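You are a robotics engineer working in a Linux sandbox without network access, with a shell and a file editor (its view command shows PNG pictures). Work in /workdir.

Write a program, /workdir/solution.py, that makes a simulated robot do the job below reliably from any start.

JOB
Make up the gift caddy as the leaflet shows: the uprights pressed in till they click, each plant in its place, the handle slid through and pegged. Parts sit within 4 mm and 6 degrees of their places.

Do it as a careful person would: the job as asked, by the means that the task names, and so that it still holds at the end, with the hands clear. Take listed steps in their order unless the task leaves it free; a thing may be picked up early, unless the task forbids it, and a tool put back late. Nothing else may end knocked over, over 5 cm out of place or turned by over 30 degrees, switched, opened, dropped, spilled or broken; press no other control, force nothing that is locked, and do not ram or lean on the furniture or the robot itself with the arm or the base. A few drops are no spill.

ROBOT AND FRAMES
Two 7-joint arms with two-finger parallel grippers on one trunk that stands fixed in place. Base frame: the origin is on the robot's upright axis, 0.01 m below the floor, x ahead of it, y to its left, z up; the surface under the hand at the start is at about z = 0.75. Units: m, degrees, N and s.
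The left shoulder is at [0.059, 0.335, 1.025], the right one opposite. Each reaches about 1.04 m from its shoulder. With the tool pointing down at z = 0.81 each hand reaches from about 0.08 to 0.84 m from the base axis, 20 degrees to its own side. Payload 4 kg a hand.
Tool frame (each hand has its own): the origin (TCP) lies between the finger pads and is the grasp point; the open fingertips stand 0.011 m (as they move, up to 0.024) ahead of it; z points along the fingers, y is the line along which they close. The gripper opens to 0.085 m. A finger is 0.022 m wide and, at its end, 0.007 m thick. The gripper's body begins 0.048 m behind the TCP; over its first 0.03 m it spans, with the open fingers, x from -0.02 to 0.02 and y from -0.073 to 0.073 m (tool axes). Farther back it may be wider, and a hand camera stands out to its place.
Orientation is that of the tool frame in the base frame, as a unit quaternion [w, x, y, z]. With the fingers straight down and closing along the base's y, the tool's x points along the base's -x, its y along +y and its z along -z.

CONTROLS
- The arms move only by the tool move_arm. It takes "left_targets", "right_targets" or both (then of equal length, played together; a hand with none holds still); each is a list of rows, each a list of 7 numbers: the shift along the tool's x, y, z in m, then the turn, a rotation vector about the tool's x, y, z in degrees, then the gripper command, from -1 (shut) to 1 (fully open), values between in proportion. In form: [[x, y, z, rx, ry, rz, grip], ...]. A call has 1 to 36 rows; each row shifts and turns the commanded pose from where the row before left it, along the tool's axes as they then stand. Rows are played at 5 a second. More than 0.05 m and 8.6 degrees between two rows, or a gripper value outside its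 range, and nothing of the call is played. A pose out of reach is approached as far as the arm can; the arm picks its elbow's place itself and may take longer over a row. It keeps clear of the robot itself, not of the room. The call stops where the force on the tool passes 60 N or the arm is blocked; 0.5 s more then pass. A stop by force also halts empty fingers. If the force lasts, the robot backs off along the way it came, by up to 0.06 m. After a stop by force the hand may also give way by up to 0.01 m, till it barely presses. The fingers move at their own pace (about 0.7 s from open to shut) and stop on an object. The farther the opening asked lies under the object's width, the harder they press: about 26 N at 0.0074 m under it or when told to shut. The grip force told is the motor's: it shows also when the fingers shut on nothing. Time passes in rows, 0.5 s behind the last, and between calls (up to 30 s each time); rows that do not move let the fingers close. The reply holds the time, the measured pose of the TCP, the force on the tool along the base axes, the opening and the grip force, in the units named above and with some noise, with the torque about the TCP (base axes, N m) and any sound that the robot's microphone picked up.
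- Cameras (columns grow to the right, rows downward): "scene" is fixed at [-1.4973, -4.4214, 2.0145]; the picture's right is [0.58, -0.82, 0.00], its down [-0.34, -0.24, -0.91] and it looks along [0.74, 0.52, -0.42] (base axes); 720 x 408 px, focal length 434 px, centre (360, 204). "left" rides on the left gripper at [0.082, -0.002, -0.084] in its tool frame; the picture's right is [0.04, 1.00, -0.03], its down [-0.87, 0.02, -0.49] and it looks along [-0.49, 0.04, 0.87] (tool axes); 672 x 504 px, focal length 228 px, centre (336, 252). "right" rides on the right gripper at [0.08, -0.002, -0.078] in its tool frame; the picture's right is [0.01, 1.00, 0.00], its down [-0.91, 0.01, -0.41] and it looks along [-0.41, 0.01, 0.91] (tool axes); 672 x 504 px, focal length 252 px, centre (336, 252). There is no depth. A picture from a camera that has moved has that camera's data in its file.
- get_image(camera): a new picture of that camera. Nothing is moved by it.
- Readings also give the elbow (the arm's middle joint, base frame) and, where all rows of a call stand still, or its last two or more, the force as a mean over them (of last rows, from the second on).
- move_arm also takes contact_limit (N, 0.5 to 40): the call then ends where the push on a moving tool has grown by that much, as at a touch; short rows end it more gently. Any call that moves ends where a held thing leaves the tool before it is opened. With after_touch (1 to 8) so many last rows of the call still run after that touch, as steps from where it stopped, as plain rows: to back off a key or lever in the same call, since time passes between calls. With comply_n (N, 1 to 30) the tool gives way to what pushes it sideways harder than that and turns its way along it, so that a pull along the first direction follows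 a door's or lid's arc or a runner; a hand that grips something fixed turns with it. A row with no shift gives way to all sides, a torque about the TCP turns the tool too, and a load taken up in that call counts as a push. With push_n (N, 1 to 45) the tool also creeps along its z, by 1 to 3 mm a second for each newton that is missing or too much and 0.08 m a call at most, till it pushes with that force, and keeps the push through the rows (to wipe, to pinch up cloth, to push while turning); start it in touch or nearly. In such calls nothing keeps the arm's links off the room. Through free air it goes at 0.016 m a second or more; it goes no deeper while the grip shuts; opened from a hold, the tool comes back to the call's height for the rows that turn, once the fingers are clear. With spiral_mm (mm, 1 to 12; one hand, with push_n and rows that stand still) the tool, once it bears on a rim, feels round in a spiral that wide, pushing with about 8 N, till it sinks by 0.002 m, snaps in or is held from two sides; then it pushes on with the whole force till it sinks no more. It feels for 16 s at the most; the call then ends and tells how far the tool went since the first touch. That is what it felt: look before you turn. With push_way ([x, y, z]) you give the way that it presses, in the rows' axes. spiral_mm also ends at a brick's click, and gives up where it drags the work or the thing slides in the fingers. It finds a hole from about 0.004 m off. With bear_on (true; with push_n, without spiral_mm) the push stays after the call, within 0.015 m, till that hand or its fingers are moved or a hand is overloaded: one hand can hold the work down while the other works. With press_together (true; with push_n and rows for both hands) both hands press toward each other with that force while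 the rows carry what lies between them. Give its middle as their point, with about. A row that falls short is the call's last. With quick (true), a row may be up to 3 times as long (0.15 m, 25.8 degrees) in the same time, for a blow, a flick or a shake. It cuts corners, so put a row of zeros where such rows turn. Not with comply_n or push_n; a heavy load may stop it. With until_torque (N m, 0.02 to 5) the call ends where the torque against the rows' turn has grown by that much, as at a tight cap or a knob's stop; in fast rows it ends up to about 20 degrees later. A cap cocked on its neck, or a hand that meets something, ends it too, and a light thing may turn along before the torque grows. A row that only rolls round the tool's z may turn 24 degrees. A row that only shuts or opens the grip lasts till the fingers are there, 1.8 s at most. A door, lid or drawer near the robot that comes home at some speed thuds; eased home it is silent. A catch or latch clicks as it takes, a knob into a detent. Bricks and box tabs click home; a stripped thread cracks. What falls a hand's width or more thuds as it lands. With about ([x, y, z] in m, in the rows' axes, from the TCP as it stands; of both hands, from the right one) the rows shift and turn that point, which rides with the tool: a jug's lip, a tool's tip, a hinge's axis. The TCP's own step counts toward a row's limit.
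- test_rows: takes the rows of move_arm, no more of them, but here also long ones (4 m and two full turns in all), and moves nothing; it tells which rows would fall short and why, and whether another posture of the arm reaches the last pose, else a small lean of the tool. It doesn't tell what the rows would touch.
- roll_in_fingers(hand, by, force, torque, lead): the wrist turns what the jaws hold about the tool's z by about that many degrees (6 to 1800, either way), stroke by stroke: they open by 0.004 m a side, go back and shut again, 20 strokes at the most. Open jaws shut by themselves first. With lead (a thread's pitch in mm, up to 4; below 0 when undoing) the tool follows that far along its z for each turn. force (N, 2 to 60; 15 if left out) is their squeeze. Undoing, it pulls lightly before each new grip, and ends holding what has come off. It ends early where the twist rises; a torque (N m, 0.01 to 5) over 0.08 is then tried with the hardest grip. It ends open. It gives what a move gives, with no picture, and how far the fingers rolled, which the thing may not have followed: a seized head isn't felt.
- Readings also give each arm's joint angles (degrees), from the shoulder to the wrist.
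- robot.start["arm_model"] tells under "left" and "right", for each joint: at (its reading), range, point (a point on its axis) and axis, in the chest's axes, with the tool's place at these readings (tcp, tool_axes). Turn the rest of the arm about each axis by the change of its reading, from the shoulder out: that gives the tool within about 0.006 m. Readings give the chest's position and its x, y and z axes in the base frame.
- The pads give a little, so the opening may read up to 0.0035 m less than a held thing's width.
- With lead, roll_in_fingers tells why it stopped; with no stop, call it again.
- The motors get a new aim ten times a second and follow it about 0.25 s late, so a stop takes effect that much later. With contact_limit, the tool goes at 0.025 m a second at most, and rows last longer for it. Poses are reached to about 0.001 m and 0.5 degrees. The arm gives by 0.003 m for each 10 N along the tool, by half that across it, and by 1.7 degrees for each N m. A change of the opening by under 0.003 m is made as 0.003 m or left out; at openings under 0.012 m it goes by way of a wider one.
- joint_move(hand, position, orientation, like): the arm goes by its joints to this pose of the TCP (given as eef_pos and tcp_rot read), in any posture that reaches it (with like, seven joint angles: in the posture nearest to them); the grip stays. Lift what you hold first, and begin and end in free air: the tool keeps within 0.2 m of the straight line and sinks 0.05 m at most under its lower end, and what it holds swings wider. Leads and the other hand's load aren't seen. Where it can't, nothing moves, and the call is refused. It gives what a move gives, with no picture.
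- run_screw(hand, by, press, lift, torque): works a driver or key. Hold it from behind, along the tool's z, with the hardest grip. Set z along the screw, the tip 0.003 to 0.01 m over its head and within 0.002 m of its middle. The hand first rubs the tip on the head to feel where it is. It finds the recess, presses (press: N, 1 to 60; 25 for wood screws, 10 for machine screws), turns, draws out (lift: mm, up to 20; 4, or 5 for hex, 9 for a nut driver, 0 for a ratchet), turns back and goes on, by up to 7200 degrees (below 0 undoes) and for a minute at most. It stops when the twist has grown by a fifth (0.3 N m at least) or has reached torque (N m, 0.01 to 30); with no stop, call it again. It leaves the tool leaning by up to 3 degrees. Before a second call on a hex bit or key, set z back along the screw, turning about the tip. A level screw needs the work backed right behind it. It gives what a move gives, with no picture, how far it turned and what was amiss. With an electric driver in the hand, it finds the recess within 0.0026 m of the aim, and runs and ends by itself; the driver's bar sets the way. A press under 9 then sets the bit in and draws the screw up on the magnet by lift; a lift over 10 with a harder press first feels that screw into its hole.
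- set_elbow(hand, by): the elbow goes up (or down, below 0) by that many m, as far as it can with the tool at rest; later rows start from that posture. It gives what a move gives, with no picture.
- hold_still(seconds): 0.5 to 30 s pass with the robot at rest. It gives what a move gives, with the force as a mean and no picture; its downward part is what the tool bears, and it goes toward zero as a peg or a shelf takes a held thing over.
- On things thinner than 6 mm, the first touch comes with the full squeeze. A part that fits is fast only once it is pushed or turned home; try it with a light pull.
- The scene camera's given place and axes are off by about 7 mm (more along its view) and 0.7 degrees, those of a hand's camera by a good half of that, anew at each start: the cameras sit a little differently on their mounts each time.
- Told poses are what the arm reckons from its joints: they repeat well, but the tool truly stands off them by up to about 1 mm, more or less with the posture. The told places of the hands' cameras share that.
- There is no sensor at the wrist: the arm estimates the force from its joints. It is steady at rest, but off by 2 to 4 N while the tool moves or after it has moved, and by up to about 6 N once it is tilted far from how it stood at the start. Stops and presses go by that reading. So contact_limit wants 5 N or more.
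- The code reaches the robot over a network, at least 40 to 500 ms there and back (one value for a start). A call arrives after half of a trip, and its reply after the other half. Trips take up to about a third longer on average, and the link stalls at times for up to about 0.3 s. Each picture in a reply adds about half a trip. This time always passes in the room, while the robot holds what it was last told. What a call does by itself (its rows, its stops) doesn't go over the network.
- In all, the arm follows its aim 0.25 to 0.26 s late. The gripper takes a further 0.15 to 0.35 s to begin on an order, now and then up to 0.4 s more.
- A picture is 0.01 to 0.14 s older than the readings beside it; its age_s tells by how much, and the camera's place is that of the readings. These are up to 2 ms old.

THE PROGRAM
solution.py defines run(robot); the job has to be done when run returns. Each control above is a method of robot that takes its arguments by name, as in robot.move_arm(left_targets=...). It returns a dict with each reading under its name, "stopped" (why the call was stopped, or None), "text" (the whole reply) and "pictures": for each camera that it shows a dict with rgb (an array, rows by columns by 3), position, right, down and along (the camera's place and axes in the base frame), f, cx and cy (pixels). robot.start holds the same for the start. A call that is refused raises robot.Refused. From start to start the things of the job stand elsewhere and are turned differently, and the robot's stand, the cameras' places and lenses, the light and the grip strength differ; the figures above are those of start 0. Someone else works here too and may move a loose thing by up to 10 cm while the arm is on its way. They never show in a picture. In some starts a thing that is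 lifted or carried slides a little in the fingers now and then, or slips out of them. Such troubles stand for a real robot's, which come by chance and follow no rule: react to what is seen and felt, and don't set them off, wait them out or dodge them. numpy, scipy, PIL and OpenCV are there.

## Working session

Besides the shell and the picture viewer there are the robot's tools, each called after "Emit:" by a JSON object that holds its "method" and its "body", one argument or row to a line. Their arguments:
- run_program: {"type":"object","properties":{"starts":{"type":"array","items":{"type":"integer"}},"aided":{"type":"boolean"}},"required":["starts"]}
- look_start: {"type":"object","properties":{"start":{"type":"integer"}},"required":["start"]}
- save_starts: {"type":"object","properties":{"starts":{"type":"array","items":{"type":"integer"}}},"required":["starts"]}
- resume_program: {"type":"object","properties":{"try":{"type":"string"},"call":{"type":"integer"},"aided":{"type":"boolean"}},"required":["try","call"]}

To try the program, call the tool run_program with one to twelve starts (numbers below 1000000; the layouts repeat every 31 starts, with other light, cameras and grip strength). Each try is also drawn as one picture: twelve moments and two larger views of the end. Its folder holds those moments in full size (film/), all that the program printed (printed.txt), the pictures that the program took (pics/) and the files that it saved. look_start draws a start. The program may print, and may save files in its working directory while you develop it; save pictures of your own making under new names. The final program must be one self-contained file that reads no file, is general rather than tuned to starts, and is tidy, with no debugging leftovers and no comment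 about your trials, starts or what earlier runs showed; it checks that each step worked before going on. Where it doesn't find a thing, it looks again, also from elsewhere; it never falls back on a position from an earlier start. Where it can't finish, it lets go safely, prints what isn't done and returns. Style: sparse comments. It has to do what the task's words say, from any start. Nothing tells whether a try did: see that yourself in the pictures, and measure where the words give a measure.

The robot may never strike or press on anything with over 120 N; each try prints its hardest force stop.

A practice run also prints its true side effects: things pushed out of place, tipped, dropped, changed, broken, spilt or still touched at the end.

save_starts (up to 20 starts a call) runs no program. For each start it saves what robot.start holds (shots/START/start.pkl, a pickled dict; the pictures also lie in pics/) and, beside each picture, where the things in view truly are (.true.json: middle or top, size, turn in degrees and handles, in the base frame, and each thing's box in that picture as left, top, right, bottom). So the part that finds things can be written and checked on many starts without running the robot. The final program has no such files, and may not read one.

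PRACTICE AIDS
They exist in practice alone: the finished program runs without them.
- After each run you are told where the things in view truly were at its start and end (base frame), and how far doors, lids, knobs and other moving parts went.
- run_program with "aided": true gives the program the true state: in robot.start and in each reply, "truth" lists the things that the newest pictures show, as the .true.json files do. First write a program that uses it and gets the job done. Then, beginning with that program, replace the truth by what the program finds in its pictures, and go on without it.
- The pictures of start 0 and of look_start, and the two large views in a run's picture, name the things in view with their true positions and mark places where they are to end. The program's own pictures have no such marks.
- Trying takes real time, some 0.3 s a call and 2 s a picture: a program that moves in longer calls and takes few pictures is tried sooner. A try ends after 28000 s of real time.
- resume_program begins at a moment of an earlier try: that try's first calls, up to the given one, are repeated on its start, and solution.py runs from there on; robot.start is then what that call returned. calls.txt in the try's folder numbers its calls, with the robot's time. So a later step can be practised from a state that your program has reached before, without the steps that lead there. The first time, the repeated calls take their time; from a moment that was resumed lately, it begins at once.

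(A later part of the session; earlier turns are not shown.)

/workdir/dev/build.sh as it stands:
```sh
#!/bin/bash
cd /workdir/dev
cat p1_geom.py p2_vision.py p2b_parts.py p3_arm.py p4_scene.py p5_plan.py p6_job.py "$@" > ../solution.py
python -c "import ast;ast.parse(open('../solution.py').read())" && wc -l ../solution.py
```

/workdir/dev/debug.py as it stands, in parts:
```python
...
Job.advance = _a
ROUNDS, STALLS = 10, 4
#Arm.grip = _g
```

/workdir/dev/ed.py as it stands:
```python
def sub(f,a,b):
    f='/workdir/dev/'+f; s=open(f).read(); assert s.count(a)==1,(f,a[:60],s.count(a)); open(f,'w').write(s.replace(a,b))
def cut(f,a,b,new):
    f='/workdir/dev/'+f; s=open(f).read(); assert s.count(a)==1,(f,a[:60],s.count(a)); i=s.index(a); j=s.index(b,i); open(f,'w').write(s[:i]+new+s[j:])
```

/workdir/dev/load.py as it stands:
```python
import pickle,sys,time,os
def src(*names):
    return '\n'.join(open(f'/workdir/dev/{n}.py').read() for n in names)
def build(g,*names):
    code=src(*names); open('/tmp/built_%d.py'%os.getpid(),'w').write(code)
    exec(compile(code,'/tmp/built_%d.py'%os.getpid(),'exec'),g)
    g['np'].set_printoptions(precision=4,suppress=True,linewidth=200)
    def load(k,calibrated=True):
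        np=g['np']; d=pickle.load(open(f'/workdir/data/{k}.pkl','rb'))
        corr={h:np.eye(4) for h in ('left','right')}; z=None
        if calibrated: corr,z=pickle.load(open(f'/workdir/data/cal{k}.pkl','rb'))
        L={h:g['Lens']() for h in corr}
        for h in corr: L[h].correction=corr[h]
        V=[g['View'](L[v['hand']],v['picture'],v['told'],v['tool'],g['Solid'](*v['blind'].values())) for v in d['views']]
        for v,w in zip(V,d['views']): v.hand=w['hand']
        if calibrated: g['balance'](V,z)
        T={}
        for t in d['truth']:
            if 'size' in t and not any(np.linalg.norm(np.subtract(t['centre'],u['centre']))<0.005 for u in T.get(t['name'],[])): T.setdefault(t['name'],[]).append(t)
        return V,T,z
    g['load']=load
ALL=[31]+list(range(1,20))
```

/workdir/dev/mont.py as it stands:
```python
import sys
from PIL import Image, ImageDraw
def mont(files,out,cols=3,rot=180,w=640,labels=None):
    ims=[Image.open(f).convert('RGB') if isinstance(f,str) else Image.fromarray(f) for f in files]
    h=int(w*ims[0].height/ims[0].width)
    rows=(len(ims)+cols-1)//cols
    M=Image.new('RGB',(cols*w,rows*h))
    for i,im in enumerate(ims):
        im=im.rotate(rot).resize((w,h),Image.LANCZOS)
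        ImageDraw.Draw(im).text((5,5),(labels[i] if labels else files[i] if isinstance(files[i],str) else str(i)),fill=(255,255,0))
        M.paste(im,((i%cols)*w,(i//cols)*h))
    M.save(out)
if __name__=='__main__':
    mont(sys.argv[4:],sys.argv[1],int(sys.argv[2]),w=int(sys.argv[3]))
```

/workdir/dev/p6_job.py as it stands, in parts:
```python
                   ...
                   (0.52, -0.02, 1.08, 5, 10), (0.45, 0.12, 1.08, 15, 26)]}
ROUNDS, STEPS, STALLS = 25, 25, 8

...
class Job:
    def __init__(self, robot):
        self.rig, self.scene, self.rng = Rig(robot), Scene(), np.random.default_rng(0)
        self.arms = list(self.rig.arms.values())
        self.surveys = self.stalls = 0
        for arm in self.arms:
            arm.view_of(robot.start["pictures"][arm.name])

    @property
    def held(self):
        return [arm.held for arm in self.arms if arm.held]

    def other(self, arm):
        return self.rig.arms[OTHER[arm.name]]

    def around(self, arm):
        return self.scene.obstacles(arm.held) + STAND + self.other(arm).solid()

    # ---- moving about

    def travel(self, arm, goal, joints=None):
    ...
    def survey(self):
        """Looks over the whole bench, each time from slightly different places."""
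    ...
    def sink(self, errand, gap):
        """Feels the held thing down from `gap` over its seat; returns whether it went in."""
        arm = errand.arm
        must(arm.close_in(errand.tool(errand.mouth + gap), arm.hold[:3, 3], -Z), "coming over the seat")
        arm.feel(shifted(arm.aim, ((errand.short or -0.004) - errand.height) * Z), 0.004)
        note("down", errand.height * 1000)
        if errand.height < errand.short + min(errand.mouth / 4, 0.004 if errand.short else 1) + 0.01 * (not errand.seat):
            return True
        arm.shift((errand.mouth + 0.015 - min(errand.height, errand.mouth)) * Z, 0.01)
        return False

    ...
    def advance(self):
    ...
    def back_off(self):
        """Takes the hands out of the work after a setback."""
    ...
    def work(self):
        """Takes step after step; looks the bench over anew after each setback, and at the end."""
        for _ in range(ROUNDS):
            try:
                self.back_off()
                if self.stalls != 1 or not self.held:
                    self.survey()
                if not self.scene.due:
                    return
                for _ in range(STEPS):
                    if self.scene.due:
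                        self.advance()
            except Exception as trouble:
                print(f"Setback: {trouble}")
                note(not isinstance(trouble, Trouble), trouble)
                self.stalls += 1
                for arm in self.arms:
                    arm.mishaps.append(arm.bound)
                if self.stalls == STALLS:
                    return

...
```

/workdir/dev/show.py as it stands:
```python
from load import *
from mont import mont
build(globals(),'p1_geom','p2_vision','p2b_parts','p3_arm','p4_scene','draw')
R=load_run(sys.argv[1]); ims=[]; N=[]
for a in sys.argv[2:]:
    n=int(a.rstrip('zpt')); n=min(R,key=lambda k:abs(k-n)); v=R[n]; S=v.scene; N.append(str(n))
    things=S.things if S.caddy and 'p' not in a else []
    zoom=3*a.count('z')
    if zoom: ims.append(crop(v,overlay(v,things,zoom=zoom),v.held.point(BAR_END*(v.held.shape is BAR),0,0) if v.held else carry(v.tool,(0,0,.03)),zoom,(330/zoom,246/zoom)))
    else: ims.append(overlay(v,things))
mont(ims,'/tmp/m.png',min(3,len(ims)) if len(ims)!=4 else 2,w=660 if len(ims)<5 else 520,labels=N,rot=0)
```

```bash
cd /workdir/dev; cat > e13.py <<'E'
from ed import *
sub('p6_job.py','''        if errand.height < errand.short + min(errand.mouth / 4, 0.004 if errand.short else 1) + 0.01 * (not errand.seat):
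''','''        if errand.height < max(errand.short + 0.004, errand.mouth * (0.6 if errand.thing.shape in PLANTS else 0.25), 0.01):
''')
sub('p6_job.py','ROUNDS, STEPS, STALLS = 25, 25, 8','TIME_LIMIT, STALLS = 7000, 8')
cut('p6_job.py','        for _ in range(ROUNDS):','            except Exception as trouble:','''        while self.in_time:
            try:
                self.back_off()
                if self.stalls != 1 or not self.held:
                    self.survey()
                if not self.scene.due:
                    return
                while self.scene.due and self.in_time:
                    self.advance()
''')
sub('p6_job.py','''    def other(self, arm):''','''    @property
    def in_time(self):
        return self.rig.reply["time_s"] < TIME_LIMIT

    def other(self, arm):''')
sub('debug.py','ROUNDS, STALLS = 10, 4','TIME_LIMIT, STALLS = 2300, 5')
E
python e13.py; grep -n "def work" -A24 p6_job.py; ./build.sh debug.py; time python t_seq.py 7 11 31 15 2>&1 | cut -c1-330
```

```text
426:    def work(self):
427-        """Takes step after step; looks the bench over anew after each setback, and at the end."""
428-        while self.in_time:
429-            try:
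430-                self.back_off()
431-                if self.stalls != 1 or not self.held:
432-                    self.survey()
433-                if not self.scene.due:
434-                    return
435-                while self.scene.due and self.in_time:
436-                    self.advance()
437-            except Exception as trouble:
438-                print(f"Setback: {trouble}")
439-                note(not isinstance(trouble, Trouble), trouble)
440-                self.stalls += 1
441-                for arm in self.arms:
442-                    arm.mishaps.append(arm.bound)
443-                if self.stalls == STALLS:
444-                    return
445-
446-    def run(self):
447-        for arm in self.arms:
448-            arm.shift((1.1 - arm.pose[2, 3]) * Z)
449-        self.work()
450-        for arm in self.arms:
2136 ../solution.py
7 (0.72 -0.29 -91 s1.03) uR12~ uR12 uR24 wR36 rR24 pR24 pR50 wR24 rR36~ rR0 hR36s/2.1 hR24 pR45s/4.5 pR24s/4.4 32s
11 (0.55 -0.31 -83 s1.01) uR0 uR0 rR0 wR12 pR24 wR24 rL24 pR24 hL12 pR12 pL35s/5.0 25s
31 (0.67 -0.03 -84 s1.03) uR12 uR24 wL65/2.6 rR24 pL36 wL36 pL12 rR0 hL12 pR24s pL24 31s
15 (0.66 -0.09 -102 s0.96) uR24 uR12 wR24 rR24 pL50s/4.7 pL12 rL12s/4.6 wL24s hR12 pR35s/4.7 pR12/3.8 30s
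real	1m58.509s
user	1m58.523s
sys	0m0.136s
```

Emit:
{"method": "run_program", "body": {
  "starts": [7,11,13,15,31,14,32,33,35,36,39,43],
  "aided": true
}}

```text
start 7: the program ran to its end; ended at 1411 s after 673 calls; force stops 0; side effects: none; picture: runs/029_start7/film.png
truly, at the start (base frame, m): plant caddy middle [0.724, -0.287, 0.754], turned -91.0 degrees; mini heather middle [0.777, 0.186, 0.805], turned -177.0 degrees; mini cyclamen middle [0.571, 0.05, 0.794], turned -55.0 degrees; mini heather middle [0.607, 0.158, 0.802], turned 173.0 degrees; mini heather middle [0.72, 0.089, 0.802], turned -114.0 degrees; mini cyclamen middle [0.825, -0.018, 0.794], turned 103.0 degrees; mini heather middle [0.67, -0.089, 0.805], turned 114.0 degrees; handle peg middle [0.587, -0.71, 0.756], turned -159.0 degrees; handle peg middle [0.644, -0.525, 0.756], turned 54.0 degrees; handle bar middle [0.566, -0.3, 0.744], turned -83.0 degrees; handle upright middle [0.736, -0.475, 0.835], turned 82.0 degrees; handle upright middle [0.73, -0.542, 0.835], turned 84.0 degrees; parts holder middle [0.729, -0.552, 0.747], turned -96.0 degrees
truly, at the end (base frame, m): plant caddy middle [0.725, -0.287, 0.754], turned -91.0 degrees; mini heather middle [0.681, -0.217, 0.811], turned 165.0 degrees; mini cyclamen middle [0.77, -0.288, 0.8], turned -99.0 degrees; mini heather middle [0.678, -0.356, 0.809], turned 111.0 degrees; mini heather middle [0.77, -0.218, 0.809], turned -122.0 degrees; mini cyclamen middle [0.68, -0.286, 0.8], turned 116.0 degrees; mini heather middle [0.768, -0.358, 0.811], turned 97.0 degrees; handle peg middle [0.729, -0.15, 0.908], turned -120.0 degrees; handle bar middle [0.725, -0.288, 0.904], turned -91.0 degrees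; handle upright middle [0.727, -0.17, 0.837], turned -91.0 degrees; handle upright middle [0.722, -0.404, 0.837], turned 89.0 degrees
truly, parts that move: card punnet right inner wall turns from 90 (shut) to 0 (open) degrees: -0 at the start, -0 to -0 on the way, -0 at the end; card punnet right wall top turns from 90 (shut) to 0 (open) degrees: -0 at the start, -0 to -0 on the way, -0 at the end; card punnet right front ear turns from 90 (shut) to 0 (open) degrees: 0 at the start, 0 to 0 on the way, 0 at the end; card punnet right outer wall turns from 90 (shut) to 0 (open) degrees: 0 at the start, 0 to 0 on the way, 0 at the end; card punnet right back ear turns from 90 (shut) to 0 (open) degrees: -0 at the start, -0 to -0 on the way, -0 at the end
The gift caddy is made up.

start 11: the program ran to its end; ended at 950 s after 494 calls; force stops 0; side effects: none; picture: runs/029_start11/film.png
truly, at the start (base frame, m): plant caddy middle [0.553, -0.307, 0.768], turned -84.0 degrees; mini heather middle [0.687, 0.012, 0.818], turned 117.0 degrees; mini cyclamen middle [0.531, 0.058, 0.807], turned 64.0 degrees; mini heather middle [0.617, -0.036, 0.815], turned -129.0 degrees; mini heather middle [0.4, -0.372, 0.815], turned -10.0 degrees; mini cyclamen middle [0.688, -0.088, 0.807], turned -56.0 degrees; mini heather middle [0.657, 0.13, 0.818], turned -7.0 degrees; handle peg middle [0.75, -0.523, 0.769], turned -46.0 degrees; handle peg middle [0.363, -0.453, 0.769], turned -39.0 degrees; handle bar middle [0.42, -0.145, 0.758], turned -99.0 degrees; handle upright middle [0.481, -0.496, 0.847], turned 107.0 degrees; handle upright middle [0.5, -0.559, 0.847], turned 107.0 degrees; parts holder middle [0.503, -0.569, 0.761], turned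 -73.0 degrees
truly, at the end (base frame, m): plant caddy middle [0.553, -0.307, 0.768], turned -84.0 degrees; mini heather middle [0.5, -0.242, 0.824], turned 139.0 degrees; mini cyclamen middle [0.598, -0.3, 0.813], turned 22.0 degrees; mini heather middle [0.516, -0.382, 0.821], turned -166.0 degrees; mini heather middle [0.59, -0.232, 0.821], turned -18.0 degrees; mini cyclamen middle [0.509, -0.311, 0.813], turned -157.0 degrees; mini heather middle [0.605, -0.37, 0.824], turned -91.0 degrees; handle peg middle [0.537, -0.173, 0.919], turned -18.0 degrees; handle bar middle [0.553, -0.308, 0.915], turned -83.0 degrees; handle upright middle [0.54, -0.193, 0.849], turned 97.0 degrees; handle upright middle [0.566, -0.421, 0.849], turned 97.0 degrees; parts holder middle [0.503, -0.569, 0.761], turned -73.0 degrees
truly, parts that move: card punnet right inner wall turns from 90 (shut) to 0 (open) degrees: -0 at the start, -0 to -0 on the way, -0 at the end; card punnet right wall top turns from 90 (shut) to 0 (open) degrees: -0 at the start, -0 to -0 on the way, -0 at the end; card punnet right front ear turns from 90 (shut) to 0 (open) degrees: 0 at the start, 0 to 0 on the way, 0 at the end; card punnet right outer wall turns from 90 (shut) to 0 (open) degrees: 0 at the start, 0 to 0 on the way, 0 at the end; card punnet right back ear turns from 90 (shut) to 0 (open) degrees: -0 at the start, -0 to -0 on the way, -0 at the end
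The gift caddy is made up.

start 13: the program ran to its end; ended at 948 s after 477 calls; force stops 0; side effects: none; picture: runs/029_start13/film.png
truly, at the start (base frame, m): plant caddy middle [0.536, -0.241, 0.768], turned -113.0 degrees; mini heather middle [0.569, 0.238, 0.818], turned -118.0 degrees; mini cyclamen middle [0.463, 0.226, 0.808], turned 142.0 degrees; mini heather middle [0.542, 0.085, 0.816], turned 164.0 degrees; mini heather middle [0.442, -0.003, 0.816], turned -78.0 degrees; mini cyclamen middle [0.463, 0.082, 0.808], turned -38.0 degrees; mini heather middle [0.657, 0.052, 0.818], turned 130.0 degrees; handle peg middle [0.548, -0.712, 0.77], turned -66.0 degrees; handle peg middle [0.419, -0.488, 0.77], turned -62.0 degrees; handle bar middle [0.368, -0.243, 0.758], turned -94.0 degrees; handle upright middle [0.571, -0.5, 0.848], turned 89.0 degrees; handle upright middle [0.57, -0.566, 0.848], turned 89.0 degrees; parts holder middle [0.57, -0.577, 0.761], turned -91.0 degrees; leaflet middle [0.863, -0.244, 0.875], turned -92.0 degrees
truly, at the end (base frame, m): plant caddy middle [0.536, -0.241, 0.768], turned -113.0 degrees; mini heather middle [0.522, -0.158, 0.825], turned -171.0 degrees; mini cyclamen middle [0.496, -0.223, 0.814], turned 139.0 degrees; mini heather middle [0.467, -0.287, 0.822], turned 92.0 degrees; mini heather middle [0.603, -0.196, 0.822], turned -103.0 degrees; mini cyclamen middle [0.578, -0.258, 0.814], turned -76.0 degrees; mini heather middle [0.549, -0.322, 0.825], turned 47.0 degrees; handle peg middle [0.588, -0.118, 0.92], turned 18.0 degrees; handle peg middle [0.481, -0.368, 0.92], turned -52.0 degrees; handle bar middle [0.535, -0.243, 0.915], turned -113.0 degrees; handle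 upright middle [0.581, -0.135, 0.85], turned 67.0 degrees; handle upright middle [0.49, -0.347, 0.85], turned 67.0 degrees; baby pumpkin middle [0.459, 0.589, 0.766], turned 11.0 degrees; card punnet right front ear middle [0.483, 0.733, 0.749], turned to 0.0 degrees (shut 90.0, open 0.0)
truly, parts that move: card punnet right front ear turns from 90 (shut) to 0 (open) degrees: 0 at the start, 0 to 0 on the way, 0 at the end; card punnet front wall turns from 90 (shut) to 0 (open) degrees: -0 at the start, -0 to -0 on the way, -0 at the end; card punnet right inner wall turns from 90 (shut) to 0 (open) degrees: -0 at the start, -0 to -0 on the way, -0 at the end; card punnet right wall top turns from 90 (shut) to 0 (open) degrees: -0 at the start, -0 to -0 on the way, -0 at the end; card punnet right outer wall turns from 90 (shut) to 0 (open) degrees: 0 at the start, 0 to 0 on the way, 0 at the end; card punnet right back ear turns from 90 (shut) to 0 (open) degrees: -0 at the start, -0 to -0 on the way, -0 at the end
The gift caddy is made up.

start 15: the program ran to its end; ended at 963 s after 518 calls; force stops 0; side effects: none; picture: runs/029_start15/film.png
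truly, at the start (base frame, m): plant caddy middle [0.659, -0.093, 0.761], turned -102.0 degrees; mini heather middle [0.699, 0.135, 0.809], turned -141.0 degrees; mini cyclamen middle [0.522, 0.277, 0.799], turned -122.0 degrees; mini heather middle [0.544, 0.08, 0.806], turned 176.0 degrees; mini heather middle [0.593, 0.237, 0.806], turned 89.0 degrees; mini cyclamen middle [0.682, 0.334, 0.799], turned 121.0 degrees; mini heather middle [0.548, 0.374, 0.809], turned -88.0 degrees; handle peg middle [0.788, -0.127, 0.763], turned -40.0 degrees; handle peg middle [0.663, -0.517, 0.763], turned 124.0 degrees; handle bar middle [0.526, -0.179, 0.752], turned 91.0 degrees; handle upright middle [0.732, -0.319, 0.836], turned 73.0 degrees; handle upright middle [0.713, -0.379, 0.836], turned 73.0 degrees
truly, at the end (base frame, m): plant caddy middle [0.66, -0.093, 0.761], turned -102.0 degrees; mini heather middle [0.687, -0.166, 0.815], turned -148.0 degrees; mini cyclamen middle [0.702, -0.101, 0.804], turned -74.0 degrees; mini heather middle [0.713, -0.038, 0.812], turned 149.0 degrees; mini heather middle [0.606, -0.149, 0.812], turned 106.0 degrees; mini cyclamen middle [0.62, -0.084, 0.804], turned 94.0 degrees; mini heather middle [0.633, -0.02, 0.815], turned -160.0 degrees; handle peg middle [0.634, -0.22, 0.905], turned 26.0 degrees; handle peg middle [0.686, 0.031, 0.905], turned 123.0 degrees; handle bar middle [0.66, -0.094, 0.901], turned 78.0 degrees; handle upright middle [0.682, 0.014, 0.838], turned 78.0 degrees; handle upright middle [0.638, -0.199, 0.838], turned 78.0 degrees; baby pumpkin middle [0.543, 0.714, 0.761], turned 89.0 degrees
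truly, parts that move: card punnet right inner wall turns from 90 (shut) to 0 (open) degrees: -0 at the start, -0 to -0 on the way, -0 at the end; card punnet right front ear turns from 90 (shut) to 0 (open) degrees: 0 at the start, 0 to 0 on the way, 0 at the end; card punnet right outer wall turns from 90 (shut) to 0 (open) degrees: 0 at the start, 0 to 0 on the way, 0 at the end
The gift caddy is made up.

start 31: the program ran to its end; ended at 914 s after 509 calls; force stops 0; side effects: none; picture: runs/029_start31/film.png
truly, at the start (base frame, m): plant caddy middle [0.673, -0.031, 0.771], turned 96.0 degrees; mini heather middle [0.742, 0.311, 0.822], turned 46.0 degrees; mini cyclamen middle [0.424, 0.185, 0.811], turned -143.0 degrees; mini heather middle [0.659, 0.146, 0.819], turned 153.0 degrees; mini heather middle [0.671, 0.461, 0.819], turned -86.0 degrees; mini cyclamen middle [0.532, 0.06, 0.811], turned 18.0 degrees; mini heather middle [0.499, 0.13, 0.822], turned 113.0 degrees; handle peg middle [0.45, -0.329, 0.772], turned -77.0 degrees; handle peg middle [0.806, -0.196, 0.772], turned 1.0 degrees; handle bar middle [0.445, -0.108, 0.76], turned -83.0 degrees; handle upright middle [0.621, -0.217, 0.851], turned 102.0 degrees; handle upright middle [0.634, -0.283, 0.851], turned 102.0 degrees; parts holder middle [0.637, -0.293, 0.763], turned -78.0 degrees
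truly, at the end (base frame, m): plant caddy middle [0.673, -0.03, 0.771], turned 96.0 degrees; mini heather middle [0.727, -0.096, 0.828], turned 52.0 degrees; mini cyclamen middle [0.629, -0.036, 0.817], turned -167.0 degrees; mini heather middle [0.634, -0.106, 0.825], turned 159.0 degrees; mini heather middle [0.712, 0.044, 0.825], turned -110.0 degrees; mini cyclamen middle [0.719, -0.026, 0.817], turned -27.0 degrees; mini heather middle [0.621, 0.033, 0.828], turned 87.0 degrees; handle peg middle [0.66, 0.108, 0.925], turned -73.0 degrees; handle peg middle [0.687, -0.167, 0.925], turned 35.0 degrees; handle bar middle [0.673, -0.03, 0.92], turned -84.0 degrees; handle upright middle [0.685, -0.147, 0.853], turned 96.0 degrees; handle upright middle [0.661, 0.086, 0.853], turned 96.0 degrees; baby pumpkin middle [0.508, 0.74, 0.769], turned 117.0 degrees
truly, parts that move: card punnet right front ear turns from 90 (shut) to 0 (open) degrees: 0 at the start, 0 to 0 on the way, 0 at the end; card punnet right inner wall turns from 90 (shut) to 0 (open) degrees: -0 at the start, -0 to -0 on the way, -0 at the end
The gift caddy is made up.

start 14: the program ran to its end; ended at 1557 s after 664 calls; force stops 0; side effects: none; picture: runs/029_start14/film.png
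truly, at the start (base frame, m): plant caddy middle [0.691, -0.283, 0.762], turned -72.0 degrees; mini heather middle [0.783, -0.054, 0.81], turned -23.0 degrees; mini cyclamen middle [0.708, 0.156, 0.799], turned -114.0 degrees; mini heather middle [0.561, -0.072, 0.807], turned -100.0 degrees; mini heather middle [0.582, 0.154, 0.807], turned 102.0 degrees; mini cyclamen middle [0.547, 0.05, 0.799], turned -85.0 degrees; mini heather middle [0.759, 0.058, 0.81], turned -121.0 degrees; handle peg middle [0.511, -0.38, 0.764], turned -97.0 degrees; handle bar middle [0.502, -0.123, 0.753], turned 90.0 degrees; handle upright middle [0.623, -0.516, 0.837], turned 91.0 degrees; handle upright middle [0.624, -0.578, 0.837], turned 91.0 degrees; parts holder middle [0.624, -0.588, 0.756], turned -89.0 degrees
truly, at the end (base frame, m): plant caddy middle [0.691, -0.283, 0.762], turned -72.0 degrees; mini heather middle [0.751, -0.331, 0.815], turned -95.0 degrees; mini cyclamen middle [0.652, -0.296, 0.805], turned -157.0 degrees; mini heather middle [0.71, -0.209, 0.813], turned -127.0 degrees; mini heather middle [0.671, -0.357, 0.813], turned 41.0 degrees; mini cyclamen middle [0.731, -0.27, 0.805], turned -126.0 degrees; mini heather middle [0.631, -0.233, 0.815], turned -86.0 degrees; handle peg middle [0.632, -0.03, 0.764], turned -11.0 degrees; handle bar middle [0.691, -0.283, 0.901], turned 108.0 degrees; handle upright middle [0.658, -0.18, 0.839], turned 108.0 degrees; handle upright middle [0.724, -0.386, 0.839], turned 108.0 degrees
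truly, parts that move: card punnet right inner wall turns from 90 (shut) to 0 (open) degrees: -0 at the start, -0 to -0 on the way, -0 at the end; card punnet right wall top turns from 90 (shut) to 0 (open) degrees: -0 at the start, -0 to -0 on the way, -0 at the end; card punnet right front ear turns from 90 (shut) to 0 (open) degrees: 0 at the start, 0 to 0 on the way, 0 at the end; card punnet front wall turns from 90 (shut) to 0 (open) degrees: -0 at the start, -0 to -0 on the way, -0 at the end
Setback: the handle: it has slid along
Setback: no view of the work
Setback: no peg within reach
Setback: no peg within reach
Setback: no peg within reach
Setback: no peg within reach
Not in place: peg (step 6), peg (step 6)

start 32: the program ran to its end; ended at 1222 s after 680 calls; force stops 0; side effects: none; picture: runs/029_start32/film.png
truly, at the start (base frame, m): plant caddy middle [0.61, -0.206, 0.753], turned -93.0 degrees; mini heather middle [0.44, 0.011, 0.802], turned -22.0 degrees; mini cyclamen middle [0.604, -0.006, 0.792], turned 125.0 degrees; mini heather middle [0.698, 0.142, 0.8], turned -165.0 degrees; mini heather middle [0.807, 0.125, 0.8], turned -145.0 degrees; mini cyclamen middle [0.498, 0.122, 0.792], turned 52.0 degrees; mini heather middle [0.748, -0.032, 0.802], turned -16.0 degrees; handle peg middle [0.491, -0.299, 0.755], turned -123.0 degrees; handle peg middle [0.6, -0.457, 0.755], turned -27.0 degrees; handle bar middle [0.44, -0.33, 0.744], turned -97.0 degrees; handle upright middle [0.524, -0.45, 0.83], turned -108.0 degrees; handle upright middle [0.506, -0.512, 0.83], turned 74.0 degrees; parts holder middle [0.504, -0.522, 0.747], turned -106.0 degrees
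truly, at the end (base frame, m): plant caddy middle [0.61, -0.205, 0.753], turned -93.0 degrees; mini heather middle [0.649, -0.275, 0.808], turned -40.0 degrees; mini cyclamen middle [0.654, -0.207, 0.798], turned 107.0 degrees; mini heather middle [0.656, -0.141, 0.805], turned -135.0 degrees; mini heather middle [0.565, -0.27, 0.805], turned -179.0 degrees; mini cyclamen middle [0.567, -0.204, 0.798], turned 20.0 degrees; mini heather middle [0.572, -0.136, 0.808], turned 10.0 degrees; handle peg middle [0.617, -0.074, 0.901], turned 5.0 degrees; handle bar middle [0.611, -0.206, 0.896], turned -93.0 degrees; handle upright middle [0.617, -0.094, 0.833], turned -93.0 degrees; handle upright middle [0.604, -0.317, 0.833], turned 87.0 degrees; baby pumpkin middle [0.504, 0.616, 0.752], turned 33.0 degrees
truly, parts that move: card punnet right inner wall turns from 90 (shut) to 0 (open) degrees: -0 at the start, -0 to -0 on the way, -0 at the end; card punnet right wall top turns from 90 (shut) to 0 (open) degrees: -0 at the start, -0 to -0 on the way, -0 at the end; card punnet right front ear turns from 90 (shut) to 0 (open) degrees: 0 at the start, 0 to 0 on the way, 0 at the end; card punnet right outer wall turns from 90 (shut) to 0 (open) degrees: 0 at the start, 0 to 0 on the way, 0 at the end
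Setback: the peg isn't in its seat
The gift caddy is made up.

start 33: the program ran to its end; ended at 921 s after 517 calls; force stops 0; side effects: none; picture: runs/029_start33/film.png
truly, at the start (base frame, m): plant caddy middle [0.67, -0.259, 0.751], turned 161.0 degrees; mini heather middle [0.777, 0.13, 0.802], turned 49.0 degrees; mini cyclamen middle [0.553, -0.082, 0.791], turned 157.0 degrees; mini heather middle [0.683, -0.007, 0.799], turned -106.0 degrees; mini heather middle [0.567, 0.01, 0.799], turned -166.0 degrees; mini cyclamen middle [0.64, 0.167, 0.791], turned -147.0 degrees; mini heather middle [0.71, -0.08, 0.802], turned -33.0 degrees; handle peg middle [0.661, -0.405, 0.752], turned 97.0 degrees; handle peg middle [0.609, -0.362, 0.752], turned 20.0 degrees; handle bar middle [0.451, -0.136, 0.741], turned -103.0 degrees; handle upright middle [0.522, -0.445, 0.831], turned 90.0 degrees; handle upright middle [0.522, -0.512, 0.831], turned 90.0 degrees; parts holder middle [0.522, -0.522, 0.744], turned -90.0 degrees
truly, at the end (base frame, m): plant caddy middle [0.676, -0.261, 0.751], turned 161.0 degrees; mini heather middle [0.596, -0.281, 0.808], turned 89.0 degrees; mini cyclamen middle [0.692, -0.22, 0.797], turned 139.0 degrees; mini heather middle [0.726, -0.328, 0.805], turned -141.0 degrees; mini heather middle [0.626, -0.195, 0.805], turned -137.0 degrees; mini cyclamen middle [0.661, -0.302, 0.797], turned 160.0 degrees; mini heather middle [0.757, -0.241, 0.808], turned -96.0 degrees; handle peg middle [0.548, -0.215, 0.904], turned 118.0 degrees; handle bar middle [0.677, -0.261, 0.9], turned -19.0 degrees; handle upright middle [0.566, -0.223, 0.833], turned 161.0 degrees; handle upright middle [0.786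, -0.3, 0.833], turned 161.0 degrees; baby pumpkin middle [0.525, 0.6, 0.749], turned 97.0 degrees
truly, parts that move: card punnet right inner wall turns from 90 (shut) to 0 (open) degrees: -0 at the start, -0 to -0 on the way, -0 at the end
The gift caddy is made up.

start 35: the program ran to its end; ended at 991 s after 511 calls; force stops 0; side effects: none; picture: runs/029_start35/film.png
truly, at the start (base frame, m): plant caddy middle [0.686, -0.099, 0.763], turned -117.0 degrees; mini heather middle [0.599, 0.227, 0.812], turned -127.0 degrees; mini cyclamen middle [0.498, 0.219, 0.801], turned 99.0 degrees; mini heather middle [0.571, 0.117, 0.809], turned -173.0 degrees; mini heather middle [0.466, 0.331, 0.809], turned 178.0 degrees; mini cyclamen middle [0.617, 0.372, 0.801], turned -77.0 degrees; mini heather middle [0.685, 0.236, 0.812], turned -96.0 degrees; handle peg middle [0.474, -0.179, 0.765], turned -136.0 degrees; handle peg middle [0.751, -0.394, 0.765], turned 41.0 degrees; handle bar middle [0.512, -0.083, 0.753], turned -81.0 degrees; handle upright middle [0.511, -0.337, 0.84], turned 119.0 degrees; handle upright middle [0.541, -0.393, 0.84], turned 119.0 degrees; parts holder middle [0.546, -0.402, 0.756], turned -61.0 degrees
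truly, at the end (base frame, m): plant caddy middle [0.686, -0.098, 0.763], turned -117.0 degrees; mini heather middle [0.695, -0.177, 0.818], turned -155.0 degrees; mini cyclamen middle [0.725, -0.119, 0.807], turned 87.0 degrees; mini heather middle [0.755, -0.057, 0.815], turned 169.0 degrees; mini heather middle [0.617, -0.138, 0.815], turned -175.0 degrees; mini cyclamen middle [0.647, -0.08, 0.807], turned -149.0 degrees; mini heather middle [0.676, -0.018, 0.818], turned -123.0 degrees; handle peg middle [0.628, -0.214, 0.91], turned -146.0 degrees; handle peg middle [0.746, 0.02, 0.91], turned 50.0 degrees; handle bar middle [0.687, -0.097, 0.906], turned -117.0 degrees; handle upright middle [0.736, 0.001, 0.842], turned 63.0 degrees; handle upright middle [0.636, -0.198, 0.842], turned 63.0 degrees; baby pumpkin middle [0.48, 0.697, 0.762], turned 126.0 degrees
truly, parts that move: card punnet right inner wall turns from 90 (shut) to 0 (open) degrees: -0 at the start, -0 to -0 on the way, -0 at the end; card punnet right wall top turns from 90 (shut) to 0 (open) degrees: -0 at the start, -0 to -0 on the way, -0 at the end; card punnet right outer wall turns from 90 (shut) to 0 (open) degrees: 0 at the start, 0 to 0 on the way, 0 at the end; card punnet right front ear turns from 90 (shut) to 0 (open) degrees: 0 at the start, 0 to 0 on the way, 0 at the end
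The gift caddy is made up.

start 36: the program ran to its end; ended at 2039 s after 990 calls; force stops 0; side effects: none; picture: runs/029_start36/film.png
truly, at the start (base frame, m): plant caddy middle [0.532, -0.196, 0.753], turned 86.0 degrees; mini heather middle [0.666, 0.136, 0.806], turned 52.0 degrees; mini cyclamen middle [0.497, 0.081, 0.795], turned -98.0 degrees; mini heather middle [0.553, 0.019, 0.803], turned 137.0 degrees; mini heather middle [0.683, 0.216, 0.803], turned 109.0 degrees; mini cyclamen middle [0.395, 0.076, 0.795], turned 10.0 degrees; mini heather middle [0.492, 0.192, 0.806], turned 60.0 degrees; handle peg middle [0.407, -0.66, 0.755], turned 146.0 degrees; handle peg middle [0.455, -0.613, 0.755], turned -52.0 degrees; handle bar middle [0.401, -0.133, 0.743], turned 75.0 degrees; handle upright middle [0.62, -0.406, 0.837], turned 53.0 degrees; handle upright middle [0.578, -0.461, 0.837], turned 53.0 degrees; parts holder middle [0.572, -0.469, 0.746], turned -127.0 degrees; leaflet middle [0.862, -0.158, 0.872], turned -105.0 degrees
truly, at the end (base frame, m): plant caddy middle [0.529, -0.193, 0.753], turned 86.0 degrees; mini heather middle [0.486, -0.119, 0.812], turned 33.0 degrees; mini cyclamen middle [0.483, -0.189, 0.801], turned -116.0 degrees; mini heather middle [0.478, -0.261, 0.81], turned 41.0 degrees; mini heather middle [0.598, -0.092, 0.816], turned -117.0 degrees; mini cyclamen middle [0.575, -0.198, 0.801], turned -28.0 degrees; mini heather middle [0.571, -0.267, 0.812], turned -34.0 degrees; handle peg middle [0.521, -0.336, 0.912], turned 175.0 degrees; handle peg middle [0.538, -0.051, 0.912], turned 4.0 degrees; handle bar middle [0.529, -0.194, 0.908], turned 86.0 degrees; handle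 upright middle [0.536, -0.073, 0.839], turned 86.0 degrees; handle upright middle [0.521, -0.314, 0.839], turned 86.0 degrees; corner cap middle [0.338, -1.077, 0.85], turned -96.0 degrees; card punnet right front ear middle [0.525, 0.788, 0.733], turned to 0.0 degrees (shut 90.0, open 0.0)
truly, parts that move: card punnet right front ear turns from 90 (shut) to 0 (open) degrees: 0 at the start, 0 to 0 on the way, 0 at the end; card punnet right inner wall turns from 90 (shut) to 0 (open) degrees: -0 at the start, -0 to -0 on the way, -0 at the end; card punnet right wall top turns from 90 (shut) to 0 (open) degrees: -0 at the start, -0 to -0 on the way, -0 at the end; card punnet right back ear turns from 90 (shut) to 0 (open) degrees: -0 at the start, -0 to -0 on the way, -0 at the end; card punnet right outer wall turns from 90 (shut) to 0 (open) degrees: 0 at the start, 0 to 0 on the way, 0 at the end
Setback: the white heather slipped out of the fingers
Setback: the white heather can't be made out in the fingers
Setback: the white heather has turned in the fingers
Setback: the white heather slipped out of the fingers
Setback: the peg slipped out of the fingers
The gift caddy is made up.

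start 39: the program ran to its end; ended at 813 s after 469 calls; force stops 0; side effects: none; picture: runs/029_start39/film.png
truly, at the start (base frame, m): plant caddy middle [0.568, -0.139, 0.75], turned -83.0 degrees; mini heather middle [0.631, 0.057, 0.8], turned -45.0 degrees; mini cyclamen middle [0.527, 0.342, 0.789], turned 71.0 degrees; mini heather middle [0.559, 0.045, 0.797], turned 40.0 degrees; mini heather middle [0.748, 0.23, 0.797], turned -6.0 degrees; mini cyclamen middle [0.584, 0.203, 0.789], turned -59.0 degrees; mini heather middle [0.437, 0.266, 0.8], turned 21.0 degrees; handle peg middle [0.68, -0.322, 0.752], turned 147.0 degrees; handle peg middle [0.709, -0.239, 0.752], turned 132.0 degrees; handle bar middle [0.436, -0.118, 0.74], turned -85.0 degrees; handle upright middle [0.545, -0.396, 0.829], turned 83.0 degrees; handle upright middle [0.536, -0.461, 0.829], turned 83.0 degrees; parts holder middle [0.535, -0.471, 0.743], turned -97.0 degrees
truly, at the end (base frame, m): plant caddy middle [0.569, -0.139, 0.75], turned -83.0 degrees; mini heather middle [0.62, -0.201, 0.806], turned -128.0 degrees; mini cyclamen middle [0.525, -0.144, 0.796], turned -12.0 degrees; mini heather middle [0.604, -0.064, 0.804], turned -119.0 degrees; mini heather middle [0.535, -0.212, 0.804], turned -44.0 degrees; mini cyclamen middle [0.613, -0.134, 0.796], turned -82.0 degrees; mini heather middle [0.515, -0.076, 0.806], turned -62.0 degrees; handle peg middle [0.587, -0.273, 0.901], turned 156.0 degrees; handle peg middle [0.551, -0.006, 0.901], turned -166.0 degrees; handle bar middle [0.569, -0.139, 0.896], turned -83.0 degrees; handle upright middle [0.583, -0.252, 0.831], turned 97.0 degrees; handle upright middle [0.554,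 -0.025, 0.831], turned 97.0 degrees; card punnet right front ear middle [0.423, 0.827, 0.732], turned to 0.0 degrees (shut 90.0, open 0.0); baby pumpkin middle [0.489, 0.691, 0.749], turned 60.0 degrees; card punnet right inner wall middle [0.507, 0.768, 0.732], turned to -0.0 degrees (shut 90.0, open 0.0); card punnet right wall top middle [0.505, 0.797, 0.732], turned to -0.0 degrees (shut 90.0, open 0.0)
truly, parts that move: card punnet right front ear turns from 90 (shut) to 0 (open) degrees: 0 at the start, 0 to 0 on the way, 0 at the end; card punnet right inner wall turns from 90 (shut) to 0 (open) degrees: -0 at the start, -0 to -0 on the way, -0 at the end; card punnet right wall top turns from 90 (shut) to 0 (open) degrees: -0 at the start, -0 to -0 on the way, -0 at the end; card punnet right outer wall turns from 90 (shut) to 0 (open) degrees: 0 at the start, 0 to 0 on the way, 0 at the end
The gift caddy is made up.

start 43: the program ran to its end; ended at 848 s after 486 calls; force stops 0; side effects: none; picture: runs/029_start43/film.png
truly, at the start (base frame, m): plant caddy middle [0.561, -0.303, 0.758], turned 15.0 degrees; mini heather middle [0.564, -0.122, 0.804], turned -41.0 degrees; mini cyclamen middle [0.474, 0.079, 0.794], turned -13.0 degrees; mini heather middle [0.763, -0.011, 0.802], turned -8.0 degrees; mini heather middle [0.698, -0.072, 0.802], turned 160.0 degrees; mini cyclamen middle [0.567, -0.008, 0.794], turned -99.0 degrees; mini heather middle [0.423, 0.207, 0.804], turned -117.0 degrees; handle peg middle [0.519, -0.452, 0.759], turned 75.0 degrees; handle peg middle [0.658, -0.539, 0.759], turned 24.0 degrees; handle bar middle [0.391, -0.203, 0.749], turned -98.0 degrees; handle upright middle [0.422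, -0.491, 0.831], turned 80.0 degrees; handle upright middle [0.413, -0.551, 0.831], turned 82.0 degrees; parts holder middle [0.412, -0.561, 0.752], turned -98.0 degrees
truly, at the end (base frame, m): plant caddy middle [0.561, -0.303, 0.758], turned 16.0 degrees; mini heather middle [0.511, -0.36, 0.81], turned -41.0 degrees; mini cyclamen middle [0.549, -0.264, 0.8], turned -41.0 degrees; mini heather middle [0.49, -0.282, 0.807], turned -164.0 degrees; mini heather middle [0.632, -0.326, 0.807], turned 160.0 degrees; mini cyclamen middle [0.573, -0.341, 0.8], turned -128.0 degrees; mini heather middle [0.612, -0.247, 0.81], turned -176.0 degrees; handle peg middle [0.441, -0.336, 0.897], turned 134.0 degrees; handle peg middle [0.682, -0.27, 0.897], turned 58.0 degrees; handle bar middle [0.562, -0.303, 0.893], turned -165.0 degrees; handle upright middle [0.46, -0.331, 0.833], turned 16.0 degrees; handle upright middle [0.663, -0.275, 0.833], turned -164.0 degrees; parts holder middle [0.411, -0.561, 0.752], turned -98.0 degrees; baby pumpkin middle [0.49, 0.567, 0.758], turned 99.0 degrees; card punnet right front ear middle [0.526, 0.683, 0.741], turned to 0.0 degrees (shut 90.0, open 0.0); card punnet front wall middle [0.535, 0.806, 0.741], turned to -0.0 degrees (shut 90.0, open 0.0)
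truly, parts that move: card punnet right front ear turns from 90 (shut) to 0 (open) degrees: 0 at the start, 0 to 0 on the way, 0 at the end; card punnet front wall turns from 90 (shut) to 0 (open) degrees: -0 at the start, -0 to -0 on the way, -0 at the end; card punnet right inner wall turns from 90 (shut) to 0 (open) degrees: -0 at the start, -0 to -0 on the way, -0 at the end; card punnet right wall top turns from 90 (shut) to 0 (open) degrees: -0 at the start, -0 to -0 on the way, -0 at the end
The gift caddy is made up.
```

```bash
cd /workdir/dev; grep -E "PLAN|TROUBLE| \* |grip|stray|END|down|in hand w|check w" ../runs/029_start36/log.txt | grep -v "snap" | sed 's/stopped.*the held thing left the tool.*\(thud\|None\)/left \1/' | cut -c1-135 | awk '$1>170' | head -64
```

```text
180 351 stray white heather q1.00 d [0.0 0.0 0.0] [0.0 0.0 0.0] err [17.4 15.9 18.1] tilt 89
180 351 PLAN right white heather [412.6 -294.5] w53 lean 36 short 0 worth 5.0 seat [-68.0 44.0 6.0]
192 407  * move_arm left None [(51.7, 1.5)]
197 412 grip 47.7 56.48 23.1
206 430 in hand white heather q0.51 d [-1.2 -5.8 5.7] [-7.0 -0.6 0.6] err [3.5 -1.5 32.2] tilt 154
214 442 down 27.5
218 444 in hand white heather q0.42 d [0.7 11.9 -9.7] [4.1 -0.4 -0.9] err [4.0 -0.5 23.1] tilt 162
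223 451  * move_arm stopped in row 3 (right hand): the force on the tool changed by as much as was asked; the  pop [(46.4, 19.8)]
225 454 down 51.08
229 455 in hand white heather q0.26 d [1.1 11.2 -16.8] [5.4 -0.1 -0.9] err [5.4 4.6 4.8] tilt 157
229 455 TROUBLE the white heather can't be made out in the fingers
251 499 PLAN right white heather [502.9 -525.9] w53 lean 36 short 0 worth 5.4 seat [-68.0 44.0 6.0]
259 530 in hand white heather q0.57 d [5.2 11.4 -13.2] [8.2 -3.4 -0.5] err [4.6 -0.2 7.4] tilt 156
259 530 TROUBLE the white heather has turned in the fingers
280 574 PLAN right white heather [508.9 -508.4] w53 lean 36 short 0 worth 5.5 None
287 603 in hand white heather q0.54 d [-0.6 8.2 3.1] [0.5 -0.4 -0.3] err [1.7 10.5 13.6] tilt 145
293 612 down 2.691
338 705 stray white heather q1.00 d [0.0 0.0 0.0] [0.0 0.0 0.0] err [1.3 -0.2 1.0] tilt 83
338 705 PLAN left white heather [684.8 214.9] w53 lean 65 short 0 worth 1.4 seat [-68.0 44.0 6.0]
352 756 grip 56.1 56.48 18.6
365 796 in hand white heather q0.91 d [-0.8 -0.7 0.6] [0.9 -0.6 0.6] err [-0.1 -1.3 0.2] tilt 1
371 803 down 32.64
375 805 in hand white heather q0.83 d [4.1 5.3 -15.0] [2.6 -1.9 1.4] err [-0.9 1.3 -16.4] tilt 5
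380 813 down 17.38
385 818 check white heather 0.6645 1
385 818 PLAN right purple heather [492.6 191.9] w53 lean -12 short 0 worth 6.3 seat [68.0 44.0 6.0]
403 852 grip 52.7 56.48 17.2
414 870 down -0.7717
419 876 PLAN right red cyclamen [395.8 76.6] w53 lean 0 short 0 worth 6.6 seat [0.0 44.0 6.0]
434 896 grip 50.8 56.48 18.2
445 913 down 0.02395
450 919 PLAN left purple heather [667.3 135.8] w53 lean -12 short 0 worth 6.5 seat [-68.0 -44.0 6.0]
465 952 grip 56.1 56.48 18.2
477 970 down 0.3104
482 976 PLAN right red cyclamen [498.6 80.3] w53 lean 0 short 0 worth 6.4 seat [0.0 -44.0 6.0]
499 1007 grip 57.5 56.48 17.5
510 1024 down 0.3348
515 1030 PLAN left white heather [573.3 161.4] w53 lean -65 short 0 worth 4.8 None
530 1068 grip 56.1 56.48 18
532 1071  * move_arm left None [(50.8, 0.0)]
533 1073 TROUBLE the white heather slipped out of the fingers
577 1157 check white heather 0.8764 7.5
577 1157 stray white heather q1.00 d [0.0 0.0 0.0] [0.0 0.0 0.0] err [1.0 -0.6 1.0] tilt 83
577 1157 PLAN left white heather [572.2 103.8] w53 lean 80 short 0 worth 4.4 None
591 1206 grip 59.6 56.48 18.2
600 1222 in hand white heather q0.76 d [-2.4 -1.4 -0.4] [-0.6 0.7 -0.7] err [-0.6 1.1 0.6] tilt 1
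606 1232 down -0.2946
651 1325 check white heather 0.8322 7.722
651 1325 PLAN right white heather [491.6 79.4] w53 lean -12 short 0 worth 5.9 seat [68.0 -44.0 6.0]
667 1374 grip 56.7 56.48 17.8
678 1393 down -0.107
683 1399 check white heather 0.9316 1
683 1399 PLAN left handle [401.2 -133.4] w16 lean 12 short 0 worth 5.4 seat [0.0 0.0 165.5]
694 1420 grip 17.2 17.05 24.5
734 1495 PLAN right peg [455.0 -613.3] w16 lean 0 short 3 worth 6.1 seat [-133.0 0.0 148.8]
745 1518 grip 16.4 17.05 24.9
764 1545 down 2.631
771 1556 PLAN right peg [406.8 -660.5] w16 lean 0 short 3 worth 6.0 seat [133.0 0.0 148.8]
782 1582 grip 16.8 17.05 24.2
783 1584  * move_arm left None [(0.0, 14.7)]
784 1585 TROUBLE the peg slipped out of the fingers
827 1674 check white heather 0.8841 5.379
827 1674 check white heather 0.9841 4.562
827 1674 PLAN right peg [407.4 -660.7] w16 lean 0 short 3 worth 6.1 seat [133.0 0.0 148.8]
```

```bash
cd /workdir/dev; awk '($1>=356 && $1<=385) || $1==180 || ($1>=219 && $1<=225)' ../runs/029_start36/log.txt | grep -v "off\|check up" | cut -c1-130; python show.py 029_start36 186 229 365 375 385 418
```

```text
180 351 found wood [8.9 7.1 5.1 4.8]
180 351 found plant [7.8 7.7 7.2 6.7 6.2]
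180 351 found red [8.3 7.9]
180 351 found plant [5.4 5.0 5.0 4.8 4.0 3.8 3.8 3.5]
180 351 stray white heather q1.00 d [0.0 0.0 0.0] [0.0 0.0 0.0] err [17.4 15.9 18.1] tilt 89
180 351 PLAN right white heather [412.6 -294.5] w53 lean 36 short 0 worth 5.0 seat [-68.0 44.0 6.0]
222 450 poise [0.5 2.7 11.9]
223 451  * move_arm stopped in row 3 (right hand): the force on the tool changed by as much as was asked; the  pop [(46.4, 19.8)]
223 451 feel True 66.34 [0.3 1.7 -19.1]
224 452  * move_arm stopped in row 3 (right hand): the force on the tool changed by as much as was asked; the  snap [(46.4, 20.5)]
224 452 feel True 66.64 [0.6 1.9 -18.3]
225 454 feel True 66.64 [0.3 1.3 -18.1]
225 454 down 51.08
365 796 watch right [24.6 -166.1 64.4]
365 796 refit caddy q0.88 d [-0.3 -0.8 0.1] [-0.0 0.0 0.1] err [-0.1 -1.3 0.8] tilt 0
365 796 in hand white heather q0.91 d [-0.8 -0.7 0.6] [0.9 -0.6 0.6] err [-0.1 -1.3 0.2] tilt 1
365 796 miss [0.1 0.2] 150.1
370 802 poise [-0.3 -0.1 -0.1]
371 803 feel True 36.52 [-1.6 -0.3 3.9]
371 803 down 32.64
375 805 refit caddy q0.82 d [0.0 -0.1 0.3] [0.0 0.0 -0.0] err [-0.0 -1.4 1.1] tilt 0
375 805 in hand white heather q0.83 d [4.1 5.3 -15.0] [2.6 -1.9 1.4] err [-0.9 1.3 -16.4] tilt 5
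375 805 miss [-4.1 -5.5] 35.42
379 810 poise [-0.6 -0.3 -0.4]
380 813 feel True 21.08 [-0.8 1.5 5.7]
380 813 down 17.38
385 818 check white heather 0.6645 1
385 818 PLAN right purple heather [492.6 191.9] w53 lean -12 short 0 worth 6.3 seat [68.0 44.0 6.0]
```

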